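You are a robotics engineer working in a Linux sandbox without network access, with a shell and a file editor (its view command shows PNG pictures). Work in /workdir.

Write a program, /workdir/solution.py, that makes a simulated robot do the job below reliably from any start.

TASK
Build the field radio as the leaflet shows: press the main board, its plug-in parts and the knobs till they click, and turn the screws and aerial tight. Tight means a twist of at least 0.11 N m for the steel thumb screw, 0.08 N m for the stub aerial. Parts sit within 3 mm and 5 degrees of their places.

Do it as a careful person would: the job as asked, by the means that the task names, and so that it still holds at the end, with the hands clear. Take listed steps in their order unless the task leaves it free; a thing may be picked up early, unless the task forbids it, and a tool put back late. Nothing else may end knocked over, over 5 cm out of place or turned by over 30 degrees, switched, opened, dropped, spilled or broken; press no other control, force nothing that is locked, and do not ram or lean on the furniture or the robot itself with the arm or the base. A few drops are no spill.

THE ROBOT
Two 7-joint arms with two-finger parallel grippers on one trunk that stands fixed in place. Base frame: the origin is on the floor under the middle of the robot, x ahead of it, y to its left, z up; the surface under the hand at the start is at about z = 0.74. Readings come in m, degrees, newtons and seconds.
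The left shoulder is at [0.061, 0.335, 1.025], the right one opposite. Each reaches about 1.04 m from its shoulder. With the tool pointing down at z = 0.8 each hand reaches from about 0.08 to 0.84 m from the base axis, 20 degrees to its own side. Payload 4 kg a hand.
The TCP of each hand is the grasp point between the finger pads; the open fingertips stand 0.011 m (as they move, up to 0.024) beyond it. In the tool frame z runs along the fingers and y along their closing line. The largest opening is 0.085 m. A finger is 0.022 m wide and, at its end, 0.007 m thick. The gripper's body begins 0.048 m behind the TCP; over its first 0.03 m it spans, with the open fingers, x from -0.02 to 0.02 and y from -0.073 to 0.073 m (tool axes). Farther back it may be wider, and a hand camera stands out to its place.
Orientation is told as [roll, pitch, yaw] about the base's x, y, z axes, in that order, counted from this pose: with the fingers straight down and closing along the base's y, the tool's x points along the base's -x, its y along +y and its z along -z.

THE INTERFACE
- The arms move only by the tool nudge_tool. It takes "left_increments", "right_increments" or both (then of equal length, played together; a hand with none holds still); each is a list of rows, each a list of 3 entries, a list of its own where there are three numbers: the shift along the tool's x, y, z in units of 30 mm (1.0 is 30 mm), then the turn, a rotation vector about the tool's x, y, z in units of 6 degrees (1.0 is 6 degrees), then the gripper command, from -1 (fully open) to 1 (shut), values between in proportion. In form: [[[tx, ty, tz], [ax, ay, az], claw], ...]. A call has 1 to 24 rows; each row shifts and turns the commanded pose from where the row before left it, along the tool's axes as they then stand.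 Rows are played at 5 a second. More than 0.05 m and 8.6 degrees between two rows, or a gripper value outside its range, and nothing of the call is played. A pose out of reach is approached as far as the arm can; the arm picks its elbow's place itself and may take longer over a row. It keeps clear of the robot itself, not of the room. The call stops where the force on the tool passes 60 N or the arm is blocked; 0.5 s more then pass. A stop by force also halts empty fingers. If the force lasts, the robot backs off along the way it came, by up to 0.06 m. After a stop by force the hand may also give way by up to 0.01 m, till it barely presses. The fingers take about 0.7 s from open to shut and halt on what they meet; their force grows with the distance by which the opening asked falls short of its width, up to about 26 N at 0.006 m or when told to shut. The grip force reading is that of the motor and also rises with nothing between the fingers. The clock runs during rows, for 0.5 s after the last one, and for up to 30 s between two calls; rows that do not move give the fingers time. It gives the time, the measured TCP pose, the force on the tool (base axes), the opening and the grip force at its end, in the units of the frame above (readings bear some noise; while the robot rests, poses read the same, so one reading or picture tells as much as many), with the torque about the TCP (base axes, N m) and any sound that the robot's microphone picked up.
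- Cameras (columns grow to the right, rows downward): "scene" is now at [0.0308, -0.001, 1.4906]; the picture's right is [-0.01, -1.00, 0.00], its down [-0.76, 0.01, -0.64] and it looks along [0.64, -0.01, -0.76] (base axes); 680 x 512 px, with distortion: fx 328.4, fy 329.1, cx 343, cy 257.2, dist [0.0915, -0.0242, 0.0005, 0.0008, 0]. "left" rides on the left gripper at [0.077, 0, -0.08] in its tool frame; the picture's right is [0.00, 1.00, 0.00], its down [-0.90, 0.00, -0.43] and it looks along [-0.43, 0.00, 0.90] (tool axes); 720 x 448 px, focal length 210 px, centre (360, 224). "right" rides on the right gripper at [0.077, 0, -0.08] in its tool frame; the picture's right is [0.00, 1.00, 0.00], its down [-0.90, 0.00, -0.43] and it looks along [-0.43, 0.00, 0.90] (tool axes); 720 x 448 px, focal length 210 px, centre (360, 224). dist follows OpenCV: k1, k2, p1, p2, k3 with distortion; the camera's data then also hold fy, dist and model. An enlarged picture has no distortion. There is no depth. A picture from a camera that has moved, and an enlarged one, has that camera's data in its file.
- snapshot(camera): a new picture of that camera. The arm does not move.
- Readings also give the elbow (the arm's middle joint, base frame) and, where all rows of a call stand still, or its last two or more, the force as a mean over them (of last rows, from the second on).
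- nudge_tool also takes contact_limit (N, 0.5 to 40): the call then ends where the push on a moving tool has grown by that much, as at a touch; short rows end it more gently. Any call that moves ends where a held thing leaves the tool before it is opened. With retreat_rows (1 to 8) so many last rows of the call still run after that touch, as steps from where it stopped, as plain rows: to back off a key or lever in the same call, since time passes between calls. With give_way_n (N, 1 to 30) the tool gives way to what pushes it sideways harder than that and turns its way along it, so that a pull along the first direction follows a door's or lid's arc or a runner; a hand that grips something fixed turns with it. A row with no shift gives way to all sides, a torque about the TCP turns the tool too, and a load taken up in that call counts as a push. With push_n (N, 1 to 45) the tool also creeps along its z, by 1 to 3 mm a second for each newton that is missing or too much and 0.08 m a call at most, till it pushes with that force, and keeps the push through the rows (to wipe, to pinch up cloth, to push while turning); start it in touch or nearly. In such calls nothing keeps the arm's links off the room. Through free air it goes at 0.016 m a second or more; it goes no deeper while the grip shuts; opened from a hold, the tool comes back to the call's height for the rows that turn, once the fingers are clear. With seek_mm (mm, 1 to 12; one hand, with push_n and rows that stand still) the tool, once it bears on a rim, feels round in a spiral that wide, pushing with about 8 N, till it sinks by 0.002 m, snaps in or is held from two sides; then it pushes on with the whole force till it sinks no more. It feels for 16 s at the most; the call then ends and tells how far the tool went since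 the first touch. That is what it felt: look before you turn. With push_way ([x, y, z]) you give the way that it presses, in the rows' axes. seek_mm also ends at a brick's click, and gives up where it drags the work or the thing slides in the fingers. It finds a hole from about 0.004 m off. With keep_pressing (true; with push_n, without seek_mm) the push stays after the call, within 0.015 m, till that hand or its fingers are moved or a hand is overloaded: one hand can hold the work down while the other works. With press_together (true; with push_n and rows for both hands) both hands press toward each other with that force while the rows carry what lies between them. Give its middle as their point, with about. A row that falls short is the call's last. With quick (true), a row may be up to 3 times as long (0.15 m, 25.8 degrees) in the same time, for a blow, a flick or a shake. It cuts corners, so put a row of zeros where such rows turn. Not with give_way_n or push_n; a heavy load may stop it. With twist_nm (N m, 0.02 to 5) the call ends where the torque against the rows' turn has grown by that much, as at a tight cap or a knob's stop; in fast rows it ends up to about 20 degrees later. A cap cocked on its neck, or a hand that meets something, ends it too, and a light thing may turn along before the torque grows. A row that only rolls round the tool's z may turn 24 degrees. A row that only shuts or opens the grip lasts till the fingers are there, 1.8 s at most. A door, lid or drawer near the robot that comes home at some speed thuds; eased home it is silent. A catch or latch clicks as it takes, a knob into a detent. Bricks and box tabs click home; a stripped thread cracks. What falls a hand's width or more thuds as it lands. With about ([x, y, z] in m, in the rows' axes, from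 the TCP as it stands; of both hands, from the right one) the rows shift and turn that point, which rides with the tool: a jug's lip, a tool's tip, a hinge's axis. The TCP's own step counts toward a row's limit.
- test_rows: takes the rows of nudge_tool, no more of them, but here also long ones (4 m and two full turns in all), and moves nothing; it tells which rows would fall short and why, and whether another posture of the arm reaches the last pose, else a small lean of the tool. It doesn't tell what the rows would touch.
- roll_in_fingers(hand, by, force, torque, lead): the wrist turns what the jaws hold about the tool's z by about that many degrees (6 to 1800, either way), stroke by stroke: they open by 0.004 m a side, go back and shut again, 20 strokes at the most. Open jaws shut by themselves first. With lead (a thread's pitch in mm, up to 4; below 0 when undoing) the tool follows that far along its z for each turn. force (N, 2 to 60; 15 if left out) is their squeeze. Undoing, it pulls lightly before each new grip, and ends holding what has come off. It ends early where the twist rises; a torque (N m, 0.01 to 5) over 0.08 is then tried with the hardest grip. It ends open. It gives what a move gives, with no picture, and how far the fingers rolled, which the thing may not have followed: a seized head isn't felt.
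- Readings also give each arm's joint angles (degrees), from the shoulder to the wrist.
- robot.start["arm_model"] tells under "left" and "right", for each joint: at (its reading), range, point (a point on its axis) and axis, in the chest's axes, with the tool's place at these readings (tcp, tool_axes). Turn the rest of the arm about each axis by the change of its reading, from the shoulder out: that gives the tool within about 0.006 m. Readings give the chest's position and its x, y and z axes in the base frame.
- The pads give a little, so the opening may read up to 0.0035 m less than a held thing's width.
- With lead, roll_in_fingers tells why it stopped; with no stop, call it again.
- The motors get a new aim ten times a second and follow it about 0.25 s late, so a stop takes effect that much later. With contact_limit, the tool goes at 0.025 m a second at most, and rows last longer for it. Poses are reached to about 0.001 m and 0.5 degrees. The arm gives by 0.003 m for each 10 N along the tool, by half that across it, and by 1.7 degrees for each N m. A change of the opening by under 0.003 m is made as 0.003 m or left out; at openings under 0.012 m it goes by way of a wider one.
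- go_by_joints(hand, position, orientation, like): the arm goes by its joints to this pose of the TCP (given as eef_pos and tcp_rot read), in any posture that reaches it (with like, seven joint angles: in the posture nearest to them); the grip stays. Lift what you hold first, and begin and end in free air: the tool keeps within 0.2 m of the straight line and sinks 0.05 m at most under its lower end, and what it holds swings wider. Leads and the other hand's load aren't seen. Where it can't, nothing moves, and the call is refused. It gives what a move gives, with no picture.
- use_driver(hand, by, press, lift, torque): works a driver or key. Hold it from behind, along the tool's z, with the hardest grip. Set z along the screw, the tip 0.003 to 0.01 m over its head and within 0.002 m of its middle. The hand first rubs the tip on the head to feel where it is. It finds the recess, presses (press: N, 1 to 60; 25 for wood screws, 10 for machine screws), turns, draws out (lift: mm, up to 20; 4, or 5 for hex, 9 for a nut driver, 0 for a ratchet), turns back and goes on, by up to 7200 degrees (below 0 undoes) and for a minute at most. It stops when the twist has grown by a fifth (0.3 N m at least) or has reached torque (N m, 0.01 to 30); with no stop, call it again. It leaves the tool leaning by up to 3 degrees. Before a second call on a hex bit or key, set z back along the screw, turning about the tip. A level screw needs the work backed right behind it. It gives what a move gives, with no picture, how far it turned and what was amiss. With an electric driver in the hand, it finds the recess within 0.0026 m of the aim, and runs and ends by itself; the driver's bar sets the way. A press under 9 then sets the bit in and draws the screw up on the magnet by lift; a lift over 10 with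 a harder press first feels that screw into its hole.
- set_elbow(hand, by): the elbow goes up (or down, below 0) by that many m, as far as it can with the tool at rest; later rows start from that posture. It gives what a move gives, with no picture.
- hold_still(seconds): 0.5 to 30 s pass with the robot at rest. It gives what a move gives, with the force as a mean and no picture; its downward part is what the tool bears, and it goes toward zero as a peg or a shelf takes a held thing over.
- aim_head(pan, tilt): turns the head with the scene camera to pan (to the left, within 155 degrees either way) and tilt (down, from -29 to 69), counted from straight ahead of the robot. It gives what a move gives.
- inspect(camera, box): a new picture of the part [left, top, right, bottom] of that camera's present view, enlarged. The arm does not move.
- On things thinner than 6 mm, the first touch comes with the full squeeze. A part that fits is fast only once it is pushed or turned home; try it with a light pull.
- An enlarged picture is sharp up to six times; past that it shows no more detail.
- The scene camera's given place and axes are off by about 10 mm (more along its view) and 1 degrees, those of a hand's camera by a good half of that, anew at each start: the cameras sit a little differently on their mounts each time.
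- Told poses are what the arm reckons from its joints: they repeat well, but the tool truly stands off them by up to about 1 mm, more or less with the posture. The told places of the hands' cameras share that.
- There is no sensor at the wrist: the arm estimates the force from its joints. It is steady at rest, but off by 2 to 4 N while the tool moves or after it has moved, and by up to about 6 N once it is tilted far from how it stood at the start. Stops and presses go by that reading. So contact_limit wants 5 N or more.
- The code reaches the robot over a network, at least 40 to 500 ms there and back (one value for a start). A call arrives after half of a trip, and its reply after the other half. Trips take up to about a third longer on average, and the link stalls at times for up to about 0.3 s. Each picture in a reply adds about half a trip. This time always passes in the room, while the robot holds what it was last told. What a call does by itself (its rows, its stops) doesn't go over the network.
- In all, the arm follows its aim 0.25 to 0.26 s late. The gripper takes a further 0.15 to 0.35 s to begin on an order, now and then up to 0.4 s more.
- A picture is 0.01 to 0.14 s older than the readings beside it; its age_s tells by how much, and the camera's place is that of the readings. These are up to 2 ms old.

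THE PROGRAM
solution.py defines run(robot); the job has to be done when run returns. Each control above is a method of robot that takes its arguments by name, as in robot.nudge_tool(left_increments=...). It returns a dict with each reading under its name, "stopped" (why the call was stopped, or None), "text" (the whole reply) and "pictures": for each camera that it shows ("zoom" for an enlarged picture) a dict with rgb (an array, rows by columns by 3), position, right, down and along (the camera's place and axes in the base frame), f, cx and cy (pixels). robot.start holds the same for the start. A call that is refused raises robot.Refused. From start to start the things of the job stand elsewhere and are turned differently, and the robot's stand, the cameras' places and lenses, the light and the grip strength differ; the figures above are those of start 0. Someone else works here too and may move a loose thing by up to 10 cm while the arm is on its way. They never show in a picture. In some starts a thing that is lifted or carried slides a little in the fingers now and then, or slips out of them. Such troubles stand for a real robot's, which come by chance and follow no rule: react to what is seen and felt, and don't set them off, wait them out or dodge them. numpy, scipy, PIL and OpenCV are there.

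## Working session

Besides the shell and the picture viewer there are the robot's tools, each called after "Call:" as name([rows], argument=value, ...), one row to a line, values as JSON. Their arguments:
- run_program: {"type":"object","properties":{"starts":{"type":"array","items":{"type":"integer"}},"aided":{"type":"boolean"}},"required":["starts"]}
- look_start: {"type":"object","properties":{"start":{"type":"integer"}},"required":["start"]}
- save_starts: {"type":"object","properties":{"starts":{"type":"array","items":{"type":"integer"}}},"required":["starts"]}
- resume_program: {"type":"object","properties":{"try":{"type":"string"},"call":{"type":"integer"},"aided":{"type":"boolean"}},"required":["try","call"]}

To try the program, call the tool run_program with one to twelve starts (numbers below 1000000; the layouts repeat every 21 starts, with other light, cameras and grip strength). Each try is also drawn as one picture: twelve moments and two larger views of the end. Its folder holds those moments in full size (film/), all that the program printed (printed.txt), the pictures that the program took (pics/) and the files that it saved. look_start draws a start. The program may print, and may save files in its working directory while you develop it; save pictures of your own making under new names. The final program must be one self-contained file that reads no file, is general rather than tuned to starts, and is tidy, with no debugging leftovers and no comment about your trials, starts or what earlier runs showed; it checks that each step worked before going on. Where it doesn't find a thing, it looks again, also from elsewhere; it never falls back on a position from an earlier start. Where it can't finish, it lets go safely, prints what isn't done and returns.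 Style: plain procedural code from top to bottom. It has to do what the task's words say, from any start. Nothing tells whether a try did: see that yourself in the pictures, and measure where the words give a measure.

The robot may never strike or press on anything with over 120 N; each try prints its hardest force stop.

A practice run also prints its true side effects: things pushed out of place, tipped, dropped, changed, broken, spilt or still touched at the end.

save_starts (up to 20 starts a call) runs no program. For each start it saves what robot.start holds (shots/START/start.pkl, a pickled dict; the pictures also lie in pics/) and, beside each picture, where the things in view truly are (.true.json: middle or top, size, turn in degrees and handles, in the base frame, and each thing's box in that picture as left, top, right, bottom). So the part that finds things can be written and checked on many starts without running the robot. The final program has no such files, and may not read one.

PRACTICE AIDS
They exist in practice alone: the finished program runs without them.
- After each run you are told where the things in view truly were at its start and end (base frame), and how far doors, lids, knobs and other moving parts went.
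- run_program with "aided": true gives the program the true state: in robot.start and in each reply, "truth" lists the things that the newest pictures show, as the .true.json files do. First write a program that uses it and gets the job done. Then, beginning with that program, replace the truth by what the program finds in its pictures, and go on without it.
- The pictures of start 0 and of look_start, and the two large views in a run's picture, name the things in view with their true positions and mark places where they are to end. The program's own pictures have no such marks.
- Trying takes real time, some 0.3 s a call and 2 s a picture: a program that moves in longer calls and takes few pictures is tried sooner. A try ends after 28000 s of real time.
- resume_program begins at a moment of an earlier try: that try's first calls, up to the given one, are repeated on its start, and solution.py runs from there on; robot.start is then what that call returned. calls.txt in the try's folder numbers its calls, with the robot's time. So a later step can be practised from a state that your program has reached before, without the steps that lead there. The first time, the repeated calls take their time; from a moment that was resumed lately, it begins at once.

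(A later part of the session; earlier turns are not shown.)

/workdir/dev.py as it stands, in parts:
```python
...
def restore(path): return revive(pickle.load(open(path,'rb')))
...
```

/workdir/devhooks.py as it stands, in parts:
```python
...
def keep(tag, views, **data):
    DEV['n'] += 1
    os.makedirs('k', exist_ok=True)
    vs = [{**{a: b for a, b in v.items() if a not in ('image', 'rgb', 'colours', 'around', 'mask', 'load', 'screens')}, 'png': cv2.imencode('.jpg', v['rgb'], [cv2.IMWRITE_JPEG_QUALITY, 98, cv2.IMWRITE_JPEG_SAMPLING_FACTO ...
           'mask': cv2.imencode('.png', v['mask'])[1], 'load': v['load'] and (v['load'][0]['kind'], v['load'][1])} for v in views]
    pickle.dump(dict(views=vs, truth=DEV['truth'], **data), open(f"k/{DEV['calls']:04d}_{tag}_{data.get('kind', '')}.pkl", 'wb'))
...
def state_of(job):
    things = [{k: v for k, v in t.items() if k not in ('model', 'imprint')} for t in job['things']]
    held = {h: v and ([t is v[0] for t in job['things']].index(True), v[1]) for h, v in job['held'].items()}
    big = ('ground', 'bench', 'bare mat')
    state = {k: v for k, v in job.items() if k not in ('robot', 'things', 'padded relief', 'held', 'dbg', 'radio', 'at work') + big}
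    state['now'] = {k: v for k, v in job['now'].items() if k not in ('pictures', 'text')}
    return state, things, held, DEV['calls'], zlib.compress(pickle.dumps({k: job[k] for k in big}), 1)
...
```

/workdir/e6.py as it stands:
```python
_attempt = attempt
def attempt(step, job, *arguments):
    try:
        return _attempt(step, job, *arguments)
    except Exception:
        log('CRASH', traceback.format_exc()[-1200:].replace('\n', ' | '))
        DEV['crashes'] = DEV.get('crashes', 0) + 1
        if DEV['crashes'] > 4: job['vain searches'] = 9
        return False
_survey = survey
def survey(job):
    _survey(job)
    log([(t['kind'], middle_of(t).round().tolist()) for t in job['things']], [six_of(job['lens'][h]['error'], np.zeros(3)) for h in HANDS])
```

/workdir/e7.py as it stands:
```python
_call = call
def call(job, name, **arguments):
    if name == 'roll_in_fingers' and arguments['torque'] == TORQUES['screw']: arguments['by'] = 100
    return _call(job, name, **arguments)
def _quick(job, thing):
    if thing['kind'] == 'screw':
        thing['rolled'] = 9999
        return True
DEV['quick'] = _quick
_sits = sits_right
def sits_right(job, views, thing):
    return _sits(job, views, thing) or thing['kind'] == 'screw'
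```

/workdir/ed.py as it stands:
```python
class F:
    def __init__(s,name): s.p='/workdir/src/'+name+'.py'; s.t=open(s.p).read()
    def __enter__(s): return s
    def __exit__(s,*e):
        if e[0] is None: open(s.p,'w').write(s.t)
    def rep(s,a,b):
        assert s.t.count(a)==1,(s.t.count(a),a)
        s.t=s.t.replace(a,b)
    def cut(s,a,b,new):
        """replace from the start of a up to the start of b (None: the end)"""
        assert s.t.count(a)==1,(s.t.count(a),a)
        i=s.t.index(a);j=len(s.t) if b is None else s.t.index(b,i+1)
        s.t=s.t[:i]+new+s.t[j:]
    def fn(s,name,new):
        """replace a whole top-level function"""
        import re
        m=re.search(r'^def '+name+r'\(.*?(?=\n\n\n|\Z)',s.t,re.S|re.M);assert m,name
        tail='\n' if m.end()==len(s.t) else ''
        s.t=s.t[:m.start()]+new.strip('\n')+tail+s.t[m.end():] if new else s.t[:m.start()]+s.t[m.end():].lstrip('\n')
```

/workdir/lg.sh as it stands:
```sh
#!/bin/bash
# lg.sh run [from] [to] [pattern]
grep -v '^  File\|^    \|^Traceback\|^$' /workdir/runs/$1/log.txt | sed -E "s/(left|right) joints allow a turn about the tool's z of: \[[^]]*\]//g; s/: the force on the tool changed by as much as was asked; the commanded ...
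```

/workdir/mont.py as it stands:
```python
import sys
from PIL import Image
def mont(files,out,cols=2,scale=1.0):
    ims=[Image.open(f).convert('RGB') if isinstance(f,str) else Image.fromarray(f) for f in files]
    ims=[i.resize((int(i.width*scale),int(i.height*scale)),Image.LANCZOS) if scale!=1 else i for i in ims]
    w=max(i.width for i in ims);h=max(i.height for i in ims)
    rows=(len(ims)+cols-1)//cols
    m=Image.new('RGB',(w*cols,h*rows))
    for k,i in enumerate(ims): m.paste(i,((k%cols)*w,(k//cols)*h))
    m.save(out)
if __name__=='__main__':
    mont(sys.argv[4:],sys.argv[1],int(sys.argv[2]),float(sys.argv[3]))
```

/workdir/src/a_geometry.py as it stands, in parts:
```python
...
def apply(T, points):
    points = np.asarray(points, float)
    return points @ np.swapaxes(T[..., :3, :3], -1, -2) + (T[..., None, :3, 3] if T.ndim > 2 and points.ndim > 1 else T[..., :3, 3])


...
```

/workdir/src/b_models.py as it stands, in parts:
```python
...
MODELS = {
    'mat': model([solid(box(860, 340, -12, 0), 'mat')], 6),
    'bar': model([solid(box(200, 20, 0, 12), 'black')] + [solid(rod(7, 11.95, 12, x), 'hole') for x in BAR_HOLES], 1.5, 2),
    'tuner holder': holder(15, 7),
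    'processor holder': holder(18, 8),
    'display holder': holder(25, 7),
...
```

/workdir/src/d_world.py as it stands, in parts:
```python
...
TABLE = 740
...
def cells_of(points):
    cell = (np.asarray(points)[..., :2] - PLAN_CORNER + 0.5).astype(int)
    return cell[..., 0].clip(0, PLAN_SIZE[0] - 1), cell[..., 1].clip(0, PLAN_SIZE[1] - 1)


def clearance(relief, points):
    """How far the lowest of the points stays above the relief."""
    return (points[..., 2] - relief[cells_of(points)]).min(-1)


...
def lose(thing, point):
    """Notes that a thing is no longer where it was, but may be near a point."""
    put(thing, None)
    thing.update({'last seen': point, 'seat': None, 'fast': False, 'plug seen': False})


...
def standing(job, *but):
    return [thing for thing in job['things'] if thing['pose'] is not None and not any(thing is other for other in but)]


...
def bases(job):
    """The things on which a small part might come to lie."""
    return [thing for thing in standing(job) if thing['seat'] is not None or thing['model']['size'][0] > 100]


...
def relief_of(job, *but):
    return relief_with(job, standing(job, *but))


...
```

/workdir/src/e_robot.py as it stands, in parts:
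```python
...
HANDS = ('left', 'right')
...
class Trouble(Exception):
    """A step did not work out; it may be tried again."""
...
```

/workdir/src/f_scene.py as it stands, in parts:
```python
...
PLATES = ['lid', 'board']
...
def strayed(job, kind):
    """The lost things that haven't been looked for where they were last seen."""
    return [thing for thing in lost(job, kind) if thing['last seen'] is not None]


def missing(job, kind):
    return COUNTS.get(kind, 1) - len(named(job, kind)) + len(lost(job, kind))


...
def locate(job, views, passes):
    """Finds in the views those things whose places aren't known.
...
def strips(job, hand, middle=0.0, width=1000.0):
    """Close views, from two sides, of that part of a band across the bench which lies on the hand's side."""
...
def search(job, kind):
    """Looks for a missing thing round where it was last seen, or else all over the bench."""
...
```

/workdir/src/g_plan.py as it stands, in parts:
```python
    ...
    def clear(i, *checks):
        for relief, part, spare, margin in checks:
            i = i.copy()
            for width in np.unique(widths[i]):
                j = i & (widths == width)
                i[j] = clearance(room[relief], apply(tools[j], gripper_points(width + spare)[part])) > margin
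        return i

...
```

```bash
cd /workdir && sed -n 330,650p src/h_job.py
```

```text
    """Puts the held thing on the mat, or a screw into the bar."""
    kind = job['held'][hand][0]['kind']
    if kind == 'screw' and stands_up(place):
        bar = named(job, 'bar')[0]
        landed = feed_in(job, hand, line_up(job, hand, bar, inverse(bar['pose']) @ place), 9)
    else:
        travel(job, hand, shift(z=25) @ place @ inverse(job['held'][hand][1]))
        measure_held(job, hand)
        short = sink(job, hand, shift(z=-2) @ place @ inverse(job['held'][hand][1]), 5) - 2
        log('set down, short', round(short, 1)) #dev
        landed = short < 6 + 4 * len(job['spoilt'])
    if not landed:
        rise(job, hand)
        job['spoilt'].append(place[:3, 3])
        raise Trouble(f'the {kind} could not be put down there')
    let_go(job, hand)


def put_aside(job, hand):
    """Puts the held thing on the handiest free place, or else back where it was taken from."""
    thing, held = job['held'][hand]
    places = resting_places(job, thing)
    tools = places @ inverse(held)
    cost = strain(job, hand, tools) + np.linalg.norm(tools[:, :3, 3] - tool_of(job, hand)[:3, 3], axis=1) / 500
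    i = np.isfinite(cost)
    cost[i] += crowding(room_round(job, thing), tools[i], np.full(i.sum(), round(opening_of(job, hand))), False)
    if np.isfinite(cost).any():
        return set_down(job, hand, places[cost.argmin()])
    lower(job, hand, thing['taken at'], 5)
    let_go(job, hand)


# ---------------------------------------------------------------- the leaflet's steps

# In the leaflet's order: each part's seats in the case, and how far above them the rim of its opening would stop it.
BOARD, LID = shift(*BOARD_AT, 10.3), shift(z=32)
SEATS = {'board': [BOARD],
         'processor': [BOARD @ shift(-18, 0, 2.6)], 'tuner': [BOARD @ shift(-52, 0, 2.6)], 'display': [BOARD @ shift(56, 0, 2.6)],
         'crystal': [BOARD @ shift(5, 0, 2.6)], 'buzzer': [BOARD @ shift(25, 0, 2.6)],
         'battery': [shift(*BAY_AT, 4)], 'shield': [BOARD @ shift(-52, 0, 1.6)],
         'lid': [LID],
         'screw': [LID @ shift(x, y, -2) for x, y in CORNERS],
         'knob': [LID @ shift(x, y, 9.5) for x, y in SHAFTS],
         'aerial': [LID @ shift(*STUD_AT, 10)]}
RIMS = {'board': 4.5, 'battery': 6.8, 'shield': 3.9, 'lid': 4, 'screw': 8.7, 'knob': 9.5}
SILENT = ('battery', 'lid')
# These are pushed home with the fingertips, since a grip can't push them hard or squarely enough.
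BROAD = ('processor', 'tuner', 'display', 'shield')
# The degrees that each thread takes at least; a twist that rises sooner is tried again with a straighter grip.
THREADS = {'screw': 1950, 'aerial': 1350}
PRESS_AT = {'board': (5, 0, 9.6), 'processor': (0, 3, 11), 'lid': (-5, 10, 37)}


def case_of(job):
    return named(job, 'case')[0]


def free_seats(job, kind):
    """All the poses in which a part of this kind may still be fitted."""
    taken = [thing['seat'] for thing in named(job, kind) if thing['seat'] is not None]
    seats = [seat for seat in SEATS[kind] if all(gap(seat, other)[0] > 1 for other in taken)]
    return np.concatenate([twins_of(MODELS[kind], case_of(job)['pose'] @ seat) for seat in seats])


def on_show(job):
    """The fitted things that the lid doesn't hide."""
    closed = any(thing['kind'] == 'lid' for thing in fitted(job))
    return [thing for thing in fitted(job) if not closed or thing['kind'] in ('case', 'lid', 'screw', 'knob', 'aerial')]


def update_radio(job):
    job['radio'] = model([carried(s, thing['seat']) for thing in on_show(job) for s in thing['model']['solids']], 2)
    update_relief(job)


def seat_in(job, thing, seat):
    thing['seat'] = seat
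    put(thing, case_of(job)['pose'] @ seat)
    update_radio(job)


def seat_under(job, thing, seats):
    """That one of the seats, in the case's frame, in which a thing stands already; or None."""
    seat = seats[apart({**thing['model'], 'fold': 1}, thing['pose'], seats).argmin()]
    x, y, z = apply(inverse(seat), thing['pose'][:3, 3])
    if np.hypot(x, y) < 2 and z < (7.5 if thing['kind'] in TORQUES else 2) and gap(seat, thing['pose'])[1] < 12:
        return inverse(case_of(job)['pose']) @ seat


def unseat(job, thing):
    thing.update({'seat': None, 'fast': False, 'plug seen': False})
    update_radio(job)
    raise Trouble(f"the {thing['kind']} is not in its place")


def sits_right(job, views, thing):
    """Whether the views show a fitted thing all the way down in its seat."""
    m, screens = thing['model'], [(other['model'], other['pose']) for other in on_show(job) if other is not thing]
    views = [{**view, 'screens': screens} for view in views]
    fits = [refine(views, m, shift(z=z) @ thing['pose'], (0.6, 0.6, 1, 2, 2, 2), (1, 0.7, 0.5)) for z in (0, 2.5, 5, 7.5)]
    merit = np.array([support(views, m, T) for T in fits]) - (0, 0.05, 0.05, 0.05)
    log('sits', thing['kind'], merit.round(2), six_of(fits[merit.argmax()] @ inverse(thing['pose']), middle_of(thing)), versus(thing['kind'], thing['pose'])) #dev
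    return merit.max() > 0.3 and apart(m, thing['pose'], fits[merit.argmax()]) < 2


def confirm(job, hand, thing):
    views = [picture(job, hand, round_about(middle_of(thing), max(100, thing['model']['size'].max() + 30)))]
    measure_base(job, case_of(job), views)
    thing['fast'] = sits_right(job, views, thing)


def review(job):
    """Looks the radio over from two sides; what doesn't seem to sit right will be pressed or turned again."""
    case = case_of(job)
    middle, points = case['pose'][:3, 3], apply(case['pose'], box(230, 130, 0, 60))
    hand = 'left' if middle[1] > 0 else 'right'
    views = [look(job, hand, [(middle + (-back, side * away, 210), 0) for back in (60, 120) for away in (60, 110)], points) for side in (-1, 1)]
    views = [view for view in views if view]
    if views:
        measure_base(job, case, views)
        hidden = ['case'] + ['tuner'] * bool(named(job, 'shield')[0]['fast'])
        for thing in on_show(job):
            thing['fast'] &= thing['kind'] in hidden or sits_right(job, views, thing)


def turn_tight(job, hand, thing):
    """Rolls a screw or the aerial in the fingers till the twist is reached, and leaves it."""
    kind, (middle, _, width, _) = thing['kind'], PINCHES[thing['kind']][0]
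    for _ in range(9):
        text = call(job, 'roll_in_fingers', hand=hand, by=540, torque=TORQUES[kind], lead=1.0)['text']
        thing['rolled'] += sum(map(float, re.findall(r'fingers rolled: ([\d.]+)', text)))
        tight = 'rose to the torque' in text
        log('ROLLED', kind, 'axis off', (apply(tool_of(job, hand), (fingertip(width) - 5) * Z) - apply(thing['pose'], middle)).round(1), 'lean', lean_of(tool_of(job, hand)).round(1)) #dev
        tight = tight or DEV.get('quick', lambda job, thing: False)(job, thing) #dev
        if tight or 'nothing' in text:
            break
        set_claw(job, hand, width + ROOMY)
        move(job, hand, pose(apply(thing['pose'], middle), tool_of(job, hand)[:3, :3]) @ shift(z=5 - fingertip(width)), contact_limit=10)
    grip(job, hand, 85 if kind == 'aerial' else width + ROOMY)
    rise(job, hand, 80 if kind == 'aerial' else 40)
    if not tight:
        unseat(job, thing)


def back_out(job, hand, home):
    """Withdraws a thing that did not go in; every other time, a keyed one is taken to be the wrong way round."""
    thing, held = job['held'][hand]
    rise(job, hand)
    thing['misfits'] += 1
    if thing['kind'] in PADDED and thing['misfits'] % 2 == 0:
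        thing['reversed'] ^= thing['pads read']
        job['held'][hand] = thing, held @ spin(180)
    if thing['misfits'] % 3 == 0:
        job['beyond'][hand] += [home] * (thing['misfits'] > 3)
        thing['plug seen'] = False
        raise Trouble(f"the {thing['kind']} did not go in")


def insert(job, hand, goal):
    """Fits the held thing into its seat."""
    thing, case = job['held'][hand][0], case_of(job)
    kind, seat = thing['kind'], inverse(case['pose']) @ goal
    home = line_up(job, hand, case, seat)
    checkpoint(job, 'lined up ' + kind) #dev
    if not feed_in(job, hand, home, RIMS.get(kind, 7)):
        return back_out(job, hand, home)
    press(job, hand, 5 if kind in TORQUES else 12 if kind in SILENT else 20)
    if not job['click'] and kind not in (*TORQUES, *SILENT, *BROAD):
        press(job, hand, 28)
    short = above_by(job, hand, home)
    log('PRESSED', kind, job['click'], 'short', round(short, 1)) #dev
    if not job['click'] and not -5 < short < (9 if kind in TORQUES else 5.6):
        return back_out(job, hand, home)
    if kind in TORQUES:
        job['held'][hand], thing['rolled'] = None, 0
        seat_in(job, thing, seat)
        turn_tight(job, hand, thing)
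        home_already = thing['rolled'] > THREADS[kind]
    else:
        let_go(job, hand)
        seat_in(job, thing, seat)
        thing['clicked'] = job['click']
        home_already = short < 2 and (thing['clicked'] or kind in SILENT) and kind not in BROAD
    if home_already:
        confirm(job, hand, thing)


def handiest(job, tools, extra):
    """Of these tool poses, leaned at need, the one that either hand takes most easily."""
    options = [(hand, leaned(hand, tools)) for hand in HANDS]
    costs = np.array([strain(job, hand, poses) + lean_of(poses) / 4 + extra(poses) for hand, poses in options])
    h, i = np.unravel_index(costs.argmin(), costs.shape)
    if not np.isfinite(costs[h, i]):
        raise Trouble('no hand gets there')
    return HANDS[h], options[h][1][i]


def come_over(job, hand, tool, opening):
    """Brings the empty hand above a pose at the radio and looks; gives that pose as the radio now stands."""
    case = case_of(job)
    local = inverse(case['pose']) @ tool
    take_turn(job, hand)
    set_claw(job, hand, opening)
    travel(job, hand, shift(z=45) @ tool)
    measure_base(job, case, [picture(job, hand, round_about(apply(tool, 24 * Z), 110))])
    return case['pose'] @ local


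def secure(job, thing):
    """Turns a fitted thing tight once more, or presses it home with the fingertips and feels how high it stands."""
    kind, upright = thing['kind'], spin(np.arange(0, 360, 15)) @ DOWN
    if kind in TORQUES:
        middle, _, width, _ = PINCHES[kind][0]
        hand, tool = handiest(job, pose(apply(thing['pose'], middle)) @ upright @ shift(z=5 - fingertip(width)), lambda poses: 0)
        tool = come_over(job, hand, tool, 85 if kind == 'aerial' else width + ROOMY)
        if sink(job, hand, tool, 10) > 4:
            rise(job, hand)
            unseat(job, thing)
        turn_tight(job, hand, thing)
    else:
        tips, top = gripper_points(0)[0], apply(thing['pose'], PRESS_AT.get(kind, thing['model']['size'] * Z))
        relief = relief_of(job)
        hand, tool = handiest(job, pose(top) @ upright @ shift(z=-fingertip(0)), lambda poses: -clearance(padded(relief, 1), apply(poses, tips)))
        tool = come_over(job, hand, shift(z=-clearance(relief, apply(tool, tips))) @ tool, 0)
        job['click'] = thing['clicked'] or kind in SILENT
        if sink(job, hand, shift(z=-5) @ tool, 6) > 1:
            press(job, hand, 15 if kind in SILENT else 34)
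            if not job['click']:
                press(job, hand, 42)
        thing['clicked'] = job['click']
        height = above_by(job, hand, tool)
        log('FELT', kind, job['click'], round(height, 1), versus(kind, thing['pose'])) #dev
        rise(job, hand)
        if not thing['clicked']:
            confirm(job, hand, thing)
        if not (-3.5 < height < 2 and (thing['clicked'] or thing['fast'])):
            unseat(job, thing)
    thing['fast'] = True


def work_left(job):
    """The kinds of part, in the leaflet's order, that are not all fast yet."""
    return [kind for kind in SEATS if sum(thing['fast'] for thing in named(job, kind)) < len(SEATS[kind])]


def hand_with(job, thing):
    return next((hand for hand in HANDS if job['held'][hand] and job['held'][hand][0] is thing), None)


def advance(job, kind):
    """Does the next bit of work on the parts of one kind."""
    things = [thing for thing in named(job, kind) if not thing['fast'] and (thing['pose'] is not None or hand_with(job, thing))]
    if not any(hand_with(job, thing) for thing in things):
        free_hands(job)
        if kind == 'screw' and missing(job, 'bar'):
            return search(job, 'bar')
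        if strayed(job, kind) or not things:
            return search(job, kind)
    thing = min(things, key=lambda thing: (not hand_with(job, thing), thing['seat'] is None, thing['troubles'], 'taken at' not in thing))
    job['at work'], hand = thing, hand_with(job, thing)
    if thing['seat'] is not None:
        secure(job, thing)
    elif hand:
        plan = plan_for(job, thing, free_seats(job, kind), hand)
        (insert if plan['seated'] else set_down)(job, hand, plan['goal'])
    else:
        pick_up(job, thing, free_seats(job, kind))
    if thing['fast']:
        forget_setbacks(job)
        if kind in ('shield', 'aerial') and kind not in job['reviewed']:
            job['reviewed'].append(kind)
            review(job)


def free_hands(job):
    for hand in HANDS:
        if job['held'][hand]:
            put_aside(job, hand)


def attempt(step, job, *arguments):
    """Tells whether a step went through."""
    try:
        step(job, *arguments)
    except Trouble as trouble:
        print(f'Trouble: {trouble}.')
        log('TROUBLE', trouble) #dev
        update_relief(job)
        return False
    return True


def build(job):
    steps = dict.fromkeys(SEATS, 0)
    while (kinds := work_left(job)) and steps[kinds[0]] < 25 + 12 * len(SEATS[kinds[0]]) and job['vain searches'] < 8:
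        steps[kinds[0]] += 1
        job['at work'] = None
        checkpoint(job, kinds[0]) #dev
        if not attempt(advance, job, kinds[0]):
            attempt(free_hands, job)
            if thing := job['at work']:
                thing['troubles'] += 1
                if thing['troubles'] % 4 == 0 and thing['pose'] is not None and thing['seat'] is None:
                    dismiss(job, thing)


def finish(job):
    any(attempt(free_hands, job) for _ in range(4))
    for hand in HANDS:
        attempt(park, job, hand)
    print(f"Not done: {', '.join(work_left(job))}." if work_left(job) else 'The radio is built.')


def run(robot):
    job = new_job(robot)
    if any(attempt(survey, job) for _ in range(3)):
        build(job)
    finish(job)
```

```bash
cd /workdir && cat t86.py && sed -n 1,110p src/d_world.py
```

```text
from dev import *
import sys,time,dev,re
for run in sys.argv[1:]:
    d=loadk(glob.glob(f'runs/{run}/k/*_survey_*')[0])
    job=restore(sorted(glob.glob(f'runs/{run}/ck/*'))[0]); job['things']=[t for t in job['things'] if t['kind']=='case']
    truth=[]
    for f in sorted(glob.glob(f'runs/{run}/k/*'))[:9]:
        if int(os.path.basename(f)[:4])<=int(os.path.basename(glob.glob(f'runs/{run}/k/*_survey_*')[0])[:4]): truth+=pickle.load(open(f,'rb'))['truth']
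    views=[v for v in d['views'] if v['f']>215]
    L=[];dev.log=lambda *a:L.append(a);t0=time.time()
    locate(job,views,[(0.6, 4, False), (0.3, 8, False)])
    bad=[]
    for a in L:
        if 'holder' in a[1] or a[1] in ('bar','lid','aerial'): continue
        e=min([np.linalg.norm(1000*np.array(t['centre'])-a[3]) for t in truth if a[1] in t['name'] and 'centre' in t],default=-1)
        if e>7: bad.append((a[1],round(a[2]/CLEAR[a[1]],2),a[3].tolist(),round(e)))
    print(run,'knobs',[round(a[2]) for a in L if a[1]=='knob'],'missing',[k for k in SIGNS if missing(job,k)],'bad',bad,flush=True)


# ---------------------------------------------------------------- the relief: how high things stand, per square mm

TABLE = 740
PLAN_CORNER = np.array([250, -800])
PLAN_SIZE = (850, 1750)


def cells_of(points):
    cell = (np.asarray(points)[..., :2] - PLAN_CORNER + 0.5).astype(int)
    return cell[..., 0].clip(0, PLAN_SIZE[0] - 1), cell[..., 1].clip(0, PLAN_SIZE[1] - 1)


def clearance(relief, points):
    """How far the lowest of the points stays above the relief."""
    return (points[..., 2] - relief[cells_of(points)]).min(-1)


def upright_crossing(planes, xy):
    """The heights between which plumb lines run inside a convex shape."""
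    slope = np.where(np.abs(planes[:, 2]) < 1e-6, 1e-6, planes[:, 2])
    z = -(xy @ planes[:, :2].T + planes[:, 3]) / slope
    return np.where(slope < 0, z, -np.inf).max(1), np.where(slope > 0, z, np.inf).min(1)


def imprint(m, T):
    """The cells under a model, with the height of its top over each."""
    parts = []
    for s, (outer, inner, _, _) in zip(m['solids'], m['shapes']):
        corners = apply(T, s['hull'].points)[:, :2]
        xy = grid(*(np.arange(np.floor(low), high + 1) for low, high in zip(corners.min(0), corners.max(0))))
        bottom, top = upright_crossing(outer @ inverse(T) - (0, 0, 0, 0.3), xy)
        if inner is not None:
            floor, rim = upright_crossing(inner @ inverse(T) + (0, 0, 0, 0.2), xy)
            top = np.where((floor < rim) & (rim > top - 0.7), floor - 0.6, top)
        parts.append(np.c_[xy, top][top > bottom])
    points = np.vstack(parts)
    return cells_of(points), points[:, 2].astype(np.float32) - 0.3


def new_thing(kind, T):
    thing = {'kind': kind, 'model': MODELS[kind], 'seat': None, 'clicked': False, 'fast': False, 'last seen': None,
             'plug seen': False, 'pads read': False, 'reversed': False, 'rolled': 0, 'misses': 0, 'misfits': 0, 'troubles': 0}
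    put(thing, T)
    return thing


def put(thing, T):
    """Notes where a thing is; None while it is in a hand or lost."""
    thing['pose'] = T
    thing['imprint'] = None if T is None else imprint(BULK[thing['kind']], T)


def lose(thing, point):
    """Notes that a thing is no longer where it was, but may be near a point."""
    put(thing, None)
    thing.update({'last seen': point, 'seat': None, 'fast': False, 'plug seen': False})


def dismiss(job, thing):
    """Notes that a thing was mistaken for being where it is noted."""
    job['mistaken'].append((thing['kind'], middle_of(thing)))
    lose(thing, middle_of(thing))


def middle_of(thing):
    return apply(thing['pose'], thing['model']['middle'])


def standing(job, *but):
    return [thing for thing in job['things'] if thing['pose'] is not None and not any(thing is other for other in but)]


def named(job, kind):
    return [thing for thing in job['things'] if thing['kind'] == kind]


def fitted(job):
    return [thing for thing in job['things'] if thing['seat'] is not None]


def bases(job):
    """The things on which a small part might come to lie."""
    return [thing for thing in standing(job) if thing['seat'] is not None or thing['model']['size'][0] > 100]


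def relief_with(job, things):
    relief = job['ground'].copy()
    for thing in things:
        np.maximum.at(relief, *thing['imprint'])
    return relief


def relief_of(job, *but):
    return relief_with(job, standing(job, *but))


def padded(relief, by):
    return cv2.dilate(relief, cv2.getStructuringElement(cv2.MORPH_ELLIPSE, (2 * by + 1,) * 2))


def update_relief(job):
    job['padded relief'] = padded(np.maximum(relief_of(job), job['ground'] + 12), 12)
```

```bash
cd /workdir && W=170 ./lg.sh 025_start46 0 100000 'TROUBLE|FEED|SOUGHT|FELT|set down|PRESSED' | head -80; W=170 ./lg.sh 025_start50 0 100000 'TROUBLE|FEED screw|SOUGHT|set down' | head -40
```

```text
[93 179s w452] FEED board short 1.1 rim 4.5 lean 1.0 off [-0.1 -0. ]
[94 182s w464] PRESSED board True short -1.2
[115 234s w543] set down, short -0.4
[138 277s w616] FEED processor short 6.0 rim 7 lean 1.0 off [ 0.3 -0.1]
[139 286s w641] SOUGHT short 0.9 off [-3.2 -0.1]
[140 288s w647] PRESSED processor False short 0.1
[149 309s w685] FELT processor False 5.1 <err [ 2.9 1. -6.5] tilt 0/47>
[151 310s w696] TROUBLE the processor is not in its place
[173 361s w775] set down, short -0.1
[194 398s w841] FEED processor short 4.8 rim 7 lean 1.0 off [ 0.1 -0.3]
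[195 400s w847] PRESSED processor True short -0.3
[202 416s w878] FELT processor True -1.7 <err [-0. 1. -0.5] yaw -0 tilt 0/6>
[224 462s w990] FEED tuner short 5.8 rim 7 lean 21.0 off [ 0.1 -0.6]
[225 474s w1041] SOUGHT short 0.7 off [-0.3 0.4]
[226 476s w1052] PRESSED tuner True short -0.3
[234 495s w1086] FELT tuner True -0.6 <err [-0.3 0.3 -0.2] yaw -0 tilt 0/3>
[263 552s w1191] FEED display short 5.8 rim 7 lean 10.0 off [0.5 0.8]
[264 560s w1227] SOUGHT short 3.8 off [-0.4 -0.7]
[265 563s w1239] PRESSED display True short -0.6
[275 588s w1287] FELT display True -1.2 <err [0.1 0.6 0.2] yaw -1 tilt 0/1>
[298 650s w1392] set down, short -0.6
[322 693s w1461] FEED crystal short 1.2 rim 7 lean 30.0 off [0.6 0. ]
[323 696s w1470] PRESSED crystal True short -0.2
[354 794s w1618] set down, short 0.8
[375 843s w1731] set down, short 0.3
[404 893s w1823] FEED buzzer short 1.7 rim 7 lean 1.0 off [0.2 0.5]
[405 895s w1833] PRESSED buzzer True short -0.8
[430 944s w1889] FEED battery short 0.3 rim 6.8 lean 5.0 off [0.3 0. ]
[431 947s w1894] PRESSED battery False short -0.1
[452 990s w1942] set down, short -1.2
[472 1023s w1984] FEED shield short 0.9 rim 3.9 lean 1.0 off [ 0.5 -0. ]
[473 1026s w1994] PRESSED shield True short -0.4
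[481 1042s w2029] FELT shield True -1.0 <err [-0.8 0. -0.4] yaw -0 tilt 0/0>
[507 1086s w2102] FEED lid short 0.0 rim 4 lean 1.0 off [-0.1 -0. ]
[508 1089s w2117] PRESSED lid False short 0.0
[531 1144s w2202] set down, short 0.1
[554 1189s w2265] FEED screw short 9.4 rim 9 lean 50.0 off [-0.7 -0.2]
[555 1196s w2281] SOUGHT short 0.4 off [2. 4.6]
[556 1198s w2284] TROUBLE the screw could not be put down there
[563 1214s w2301] set down, short 0.3
[582 1264s w2376] set down, short 0.5
[605 1311s w2437] FEED screw short 1.6 rim 9 lean 50.0 off [0.2 0.1]
[628 1354s w2503] FEED screw short 6.0 rim 8.7 lean 0.0 off [0.7 0.3]
[629 1357s w2510] PRESSED screw False short 6.0
[661 1589s w2901] FEED screw short 0.9 rim 9 lean 60.0 off [-0.3 -0.1]
[682 1624s w2957] FEED screw short 7.0 rim 8.7 lean 0.0 off [ 0.8 -0.1]
[683 1627s w2965] PRESSED screw False short 7.0
[713 1854s w3334] FEED screw short -0.3 rim 9 lean 40.0 off [-0.4 0. ]
[734 1892s w3395] FEED screw short 6.7 rim 8.7 lean 0.0 off [0.9 0.1]
[735 1894s w3406] PRESSED screw False short 6.7
[764 2120s w3806] FEED screw short 8.2 rim 9 lean 50.0 off [-0. 0.1]
[765 2138s w3857] SOUGHT short -0.1 off [-2.7 -1.5]
[788 2181s w3922] FEED screw short 5.5 rim 8.7 lean 11.0 off [ 1.1 -0.3]
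[789 2184s w3928] PRESSED screw False short 5.5
[817 2416s w4375] FEED knob short 1.0 rim 9.5 lean 20.0 off [0.5 0.1]
[818 2419s w4384] PRESSED knob True short -1.4
[840 2456s w4443] FEED knob short 0.8 rim 9.5 lean 6.0 off [0.2 0.2]
[841 2458s w4449] PRESSED knob True short -1.7
[865 2502s w4506] FEED knob short 7.8 rim 9.5 lean 0.0 off [ 0.2 -0.2]
[866 2505s w4512] PRESSED knob True short -0.4
[890 2545s w4571] FEED aerial short 4.1 rim 7 lean 5.0 off [0.5 0.2]
[891 2548s w4576] PRESSED aerial False short 4.1
[115 178s w494] set down, short -0.5
[124 189s w510] TROUBLE the processor is not where it was
[164 250s w617] SOUGHT short -0.2 off [0. 0.7]
[189 290s w683] set down, short -0.9
[246 383s w860] SOUGHT short 1.6 off [-0.2 1.6]
[274 471s w1061] set down, short 0.3
[294 515s w1148] set down, short -0.5
[439 736s w1562] SOUGHT short -0.5 off [-1.6 0.4]
[464 776s w1690] FEED screw short 8.1 rim 9 lean 50.0 off [0.1 1.1]
[465 794s w1787] SOUGHT short -0.4 off [0.8 0.9]
[486 821s w1835] FEED screw short 5.8 rim 8.7 lean 1.0 off [1.6 0.2]
[512 867s w1917] FEED screw short 9.0 rim 9 lean 40.0 off [-0.3 -1.4]
[513 876s w1945] SOUGHT short 0.3 off [-2.3 -0.9]
[533 900s w1992] FEED screw short 5.9 rim 8.7 lean 0.0 off [ 0.4 -0.4]
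[563 955s w2115] FEED screw short 8.9 rim 9 lean 50.0 off [-0.4 0.9]
[564 962s w2148] SOUGHT short 0.2 off [-3.4 3.7]
[565 963s w2152] TROUBLE the screw could not be put down there
[571 972s w2165] set down, short 0.2
[599 1011s w2228] FEED screw short 0.3 rim 9 lean 60.0 off [-0.1 1.1]
[622 1044s w2277] FEED screw short 5.8 rim 8.7 lean 0.0 off [ 0.3 -0.2]
[650 1097s w2370] FEED screw short 8.6 rim 9 lean 50.0 off [-1.3 0.3]
[651 1104s w2396] SOUGHT short -0.8 off [-1.4 1.9]
[672 1134s w2451] FEED screw short 2.9 rim 8.7 lean 10.0 off [-0. -0.6]
[698 1187s w2590] SOUGHT short 1.9 off [-1.5 -1. ]
[725 1228s w2670] SOUGHT short 1.4 off [0.2 0.6]
[749 1261s w2732] SOUGHT short 0.1 off [-0.9 0.7]
```

```bash
cd /workdir && export OMP_NUM_THREADS=1 OPENBLAS_NUM_THREADS=1 && cat > t87.py <<'E'
from dev import *
import sys
ims=[]
for run,p in (('023_start26',(886,-115)),('023_start28',(882,-184))):
    job=restore(sorted(glob.glob(f'runs/{run}/ck/*'))[0])
    g=job['ground']; c=cells_of(np.array([*p,0]))
    tall=g>TABLE+100
    d=cv2.distanceTransform(np.uint8(~tall),cv2.DIST_L2,3)
    print(run,g[c],d[c])
    im=np.dstack([np.uint8(tall)*200,np.uint8(job['bench'])*120,np.uint8((relief_of(job)-g).clip(0,25)*10)]).copy()
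    cv2.circle(im,(int(c[1]),int(c[0])),8,(255,255,255),1)
    ims.append(im[150:800,200:1500])
cv2.imwrite('v/a.png',np.vstack(ims))
E
python t87.py
```

```text
023_start26 740.9917 1.91
023_start28 741.58124 1.91
```

View /workdir/v/a.png

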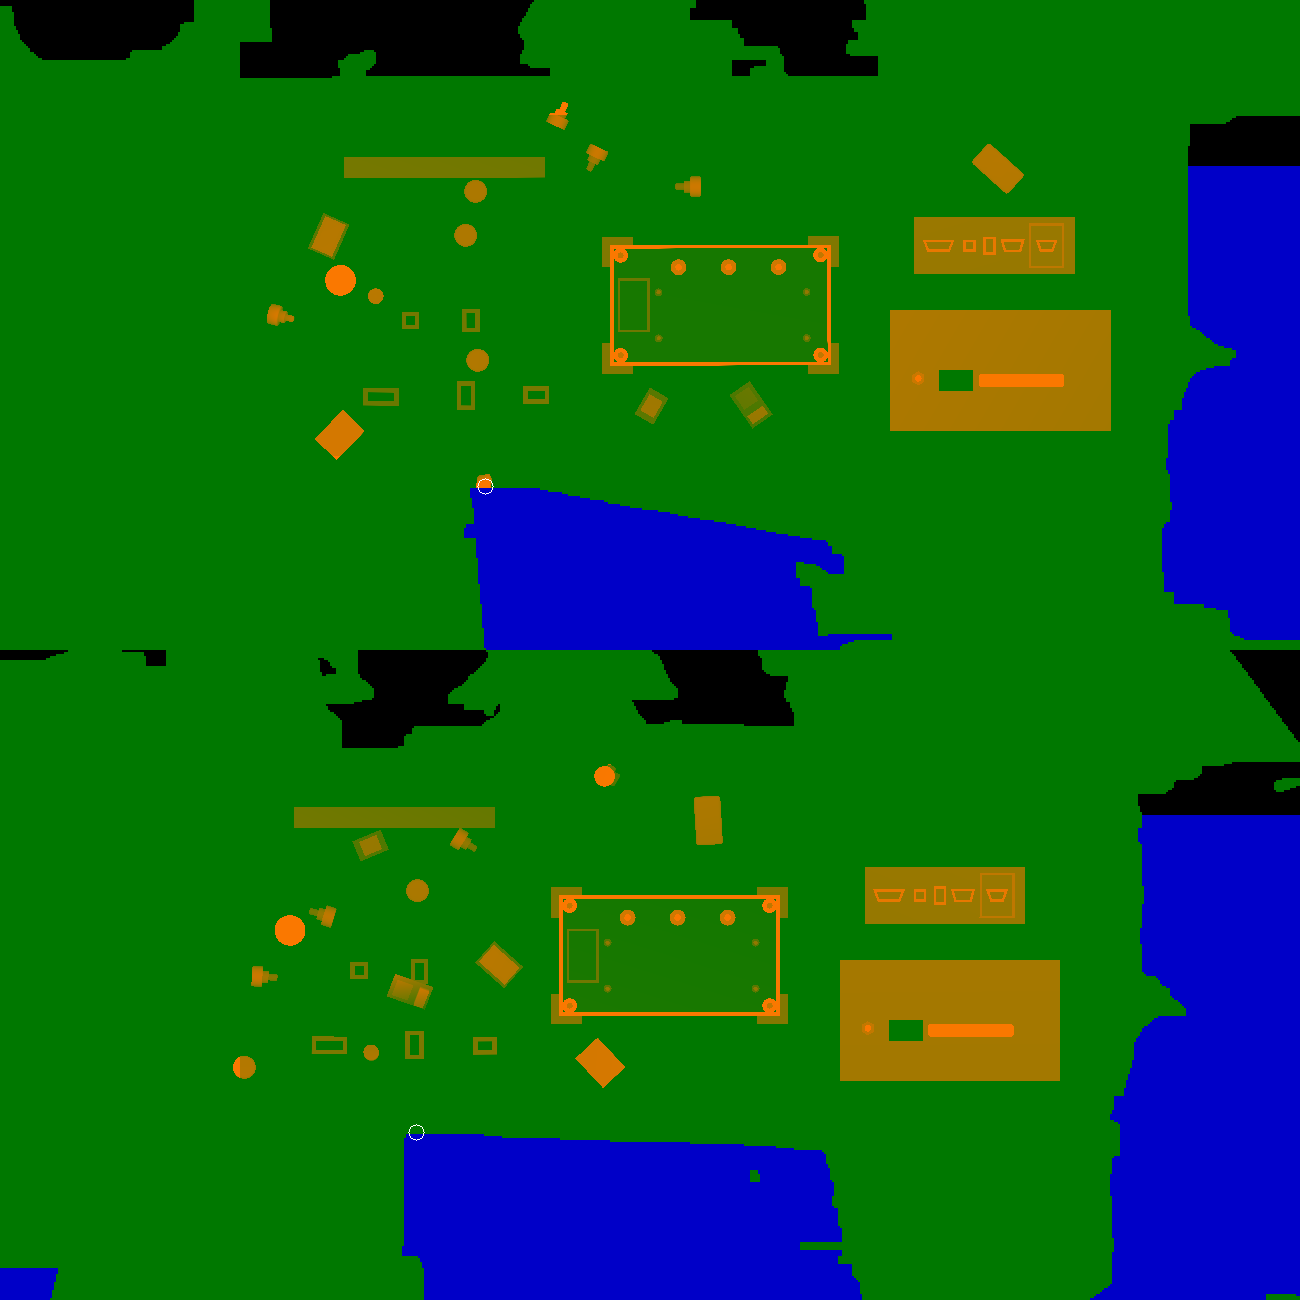

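```bash
cd /workdir && cp -r src src_bak10 && export OMP_NUM_THREADS=1 OPENBLAS_NUM_THREADS=1 && python - <<'E'
from ed import F
with F('f_scene') as f:
    f.rep('''    """Whether a thing at this pose would share its room with another one, or was looked for there in vain."""
    m = MODELS[kind]
    points, middle = apply(T, m['faces'][:, 0]), apply(T, m['middle'])
''','''    """Whether a thing at this pose would share its room with another one, or was looked for there in vain."""
    m = MODELS[kind]
    points, middle = apply(T, m['faces'][:, 0]), apply(T, m['middle'])
    if kind not in PLATES and clearance(job['ground'], points) < -100:
        return True
''')
    f.rep("locate(job, views, [(0.6, 4, False), (0.3, 8, False)])","locate(job, views, [(0.6, 4, False), (0.45, 8, False), (0.3, 8, False)])")
    f.fn('search','''def search(job, kind):
    """Looks for a missing thing round where it was last seen, or else all over the bench.

    After two searches in vain all the small things are sought afresh, in case one was taken for another.
    """
    count, band, afresh = missing(job, kind), (0, 1150), job['vain searches'] > 1
    passes = [(0.6, 4, False), (0.45, 8, False), (0.55, 10, True), (0.3, 8, False), (0.35, 16, True)]
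    for thing in strayed(job, kind)[:1]:
        band, passes, afresh, thing['last seen'] = (thing['last seen'][1] - job['mat'][1, 3], 400), passes[:3], False, None
    job['searches'] += 1
    views = [view for hand in HANDS for view in strips(job, hand, *band)]
    keep('search', views, kind=kind, state=state_of(job)) #dev
    if afresh:
        job['mistaken'].clear()
        for thing in standing(job, *bases(job)):
            lose(thing, None)
    locate(job, views, passes)
    job['vain searches'] = (job['vain searches'] + 1) * (missing(job, kind) >= count)
    if job['vain searches']:
        raise Trouble(f'the {kind} is not to be seen')
''')
E
sed -i 's/\[(0.6, 4, False), (0.3, 8, False)\]/[(0.6, 4, False), (0.45, 8, False), (0.3, 8, False)]/' t86.py
python build.py e6.py e7.py && (python t86.py 023_start28 025_start53 > o1.txt & python t86.py 023_start26 023_start34 > o2.txt; wait; cat o1.txt o2.txt); tail -25 src/f_scene.py; cat e9.py
```

```text
023_start28 knobs [168, 153] missing ['knob'] bad []
025_start53 knobs [180, 179] missing ['knob'] bad []
023_start26 knobs [167, 161, 145] missing [] bad []
023_start34 knobs [183, 181, 175] missing [] bad []
    case['seat'], job['radio'] = pose(), case['model']
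    locate(job, views, [(0.6, 4, False), (0.45, 8, False), (0.3, 8, False)])
    keep('survey', wide + views, mat=job['mat'], case=case['pose']) #dev


def search(job, kind):
    """Looks for a missing thing round where it was last seen, or else all over the bench.

    After two searches in vain all the small things are sought afresh, in case one was taken for another.
    """
    count, band, afresh = missing(job, kind), (0, 1150), job['vain searches'] > 1
    passes = [(0.6, 4, False), (0.45, 8, False), (0.55, 10, True), (0.3, 8, False), (0.35, 16, True)]
    for thing in strayed(job, kind)[:1]:
        band, passes, afresh, thing['last seen'] = (thing['last seen'][1] - job['mat'][1, 3], 400), passes[:3], False, None
    job['searches'] += 1
    views = [view for hand in HANDS for view in strips(job, hand, *band)]
    keep('search', views, kind=kind, state=state_of(job)) #dev
    if afresh:
        job['mistaken'].clear()
        for thing in standing(job, *bases(job)):
            lose(thing, None)
    locate(job, views, passes)
    job['vain searches'] = (job['vain searches'] + 1) * (missing(job, kind) >= count)
    if job['vain searches']:
        raise Trouble(f'the {kind} is not to be seen')
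FULL = START in (42, 46)
_call = call
def call(job, name, **arguments):
    if not FULL and name == 'roll_in_fingers' and arguments['torque'] == TORQUES['screw']: arguments['by'] = 100
    return _call(job, name, **arguments)
def _quick(job, thing):
    if not FULL and thing['kind'] == 'screw':
        thing['rolled'] = 9999
        return True
DEV['quick'] = _quick
_sits = sits_right
def sits_right(job, views, thing):
    return _sits(job, views, thing) or not FULL and thing['kind'] == 'screw'
```

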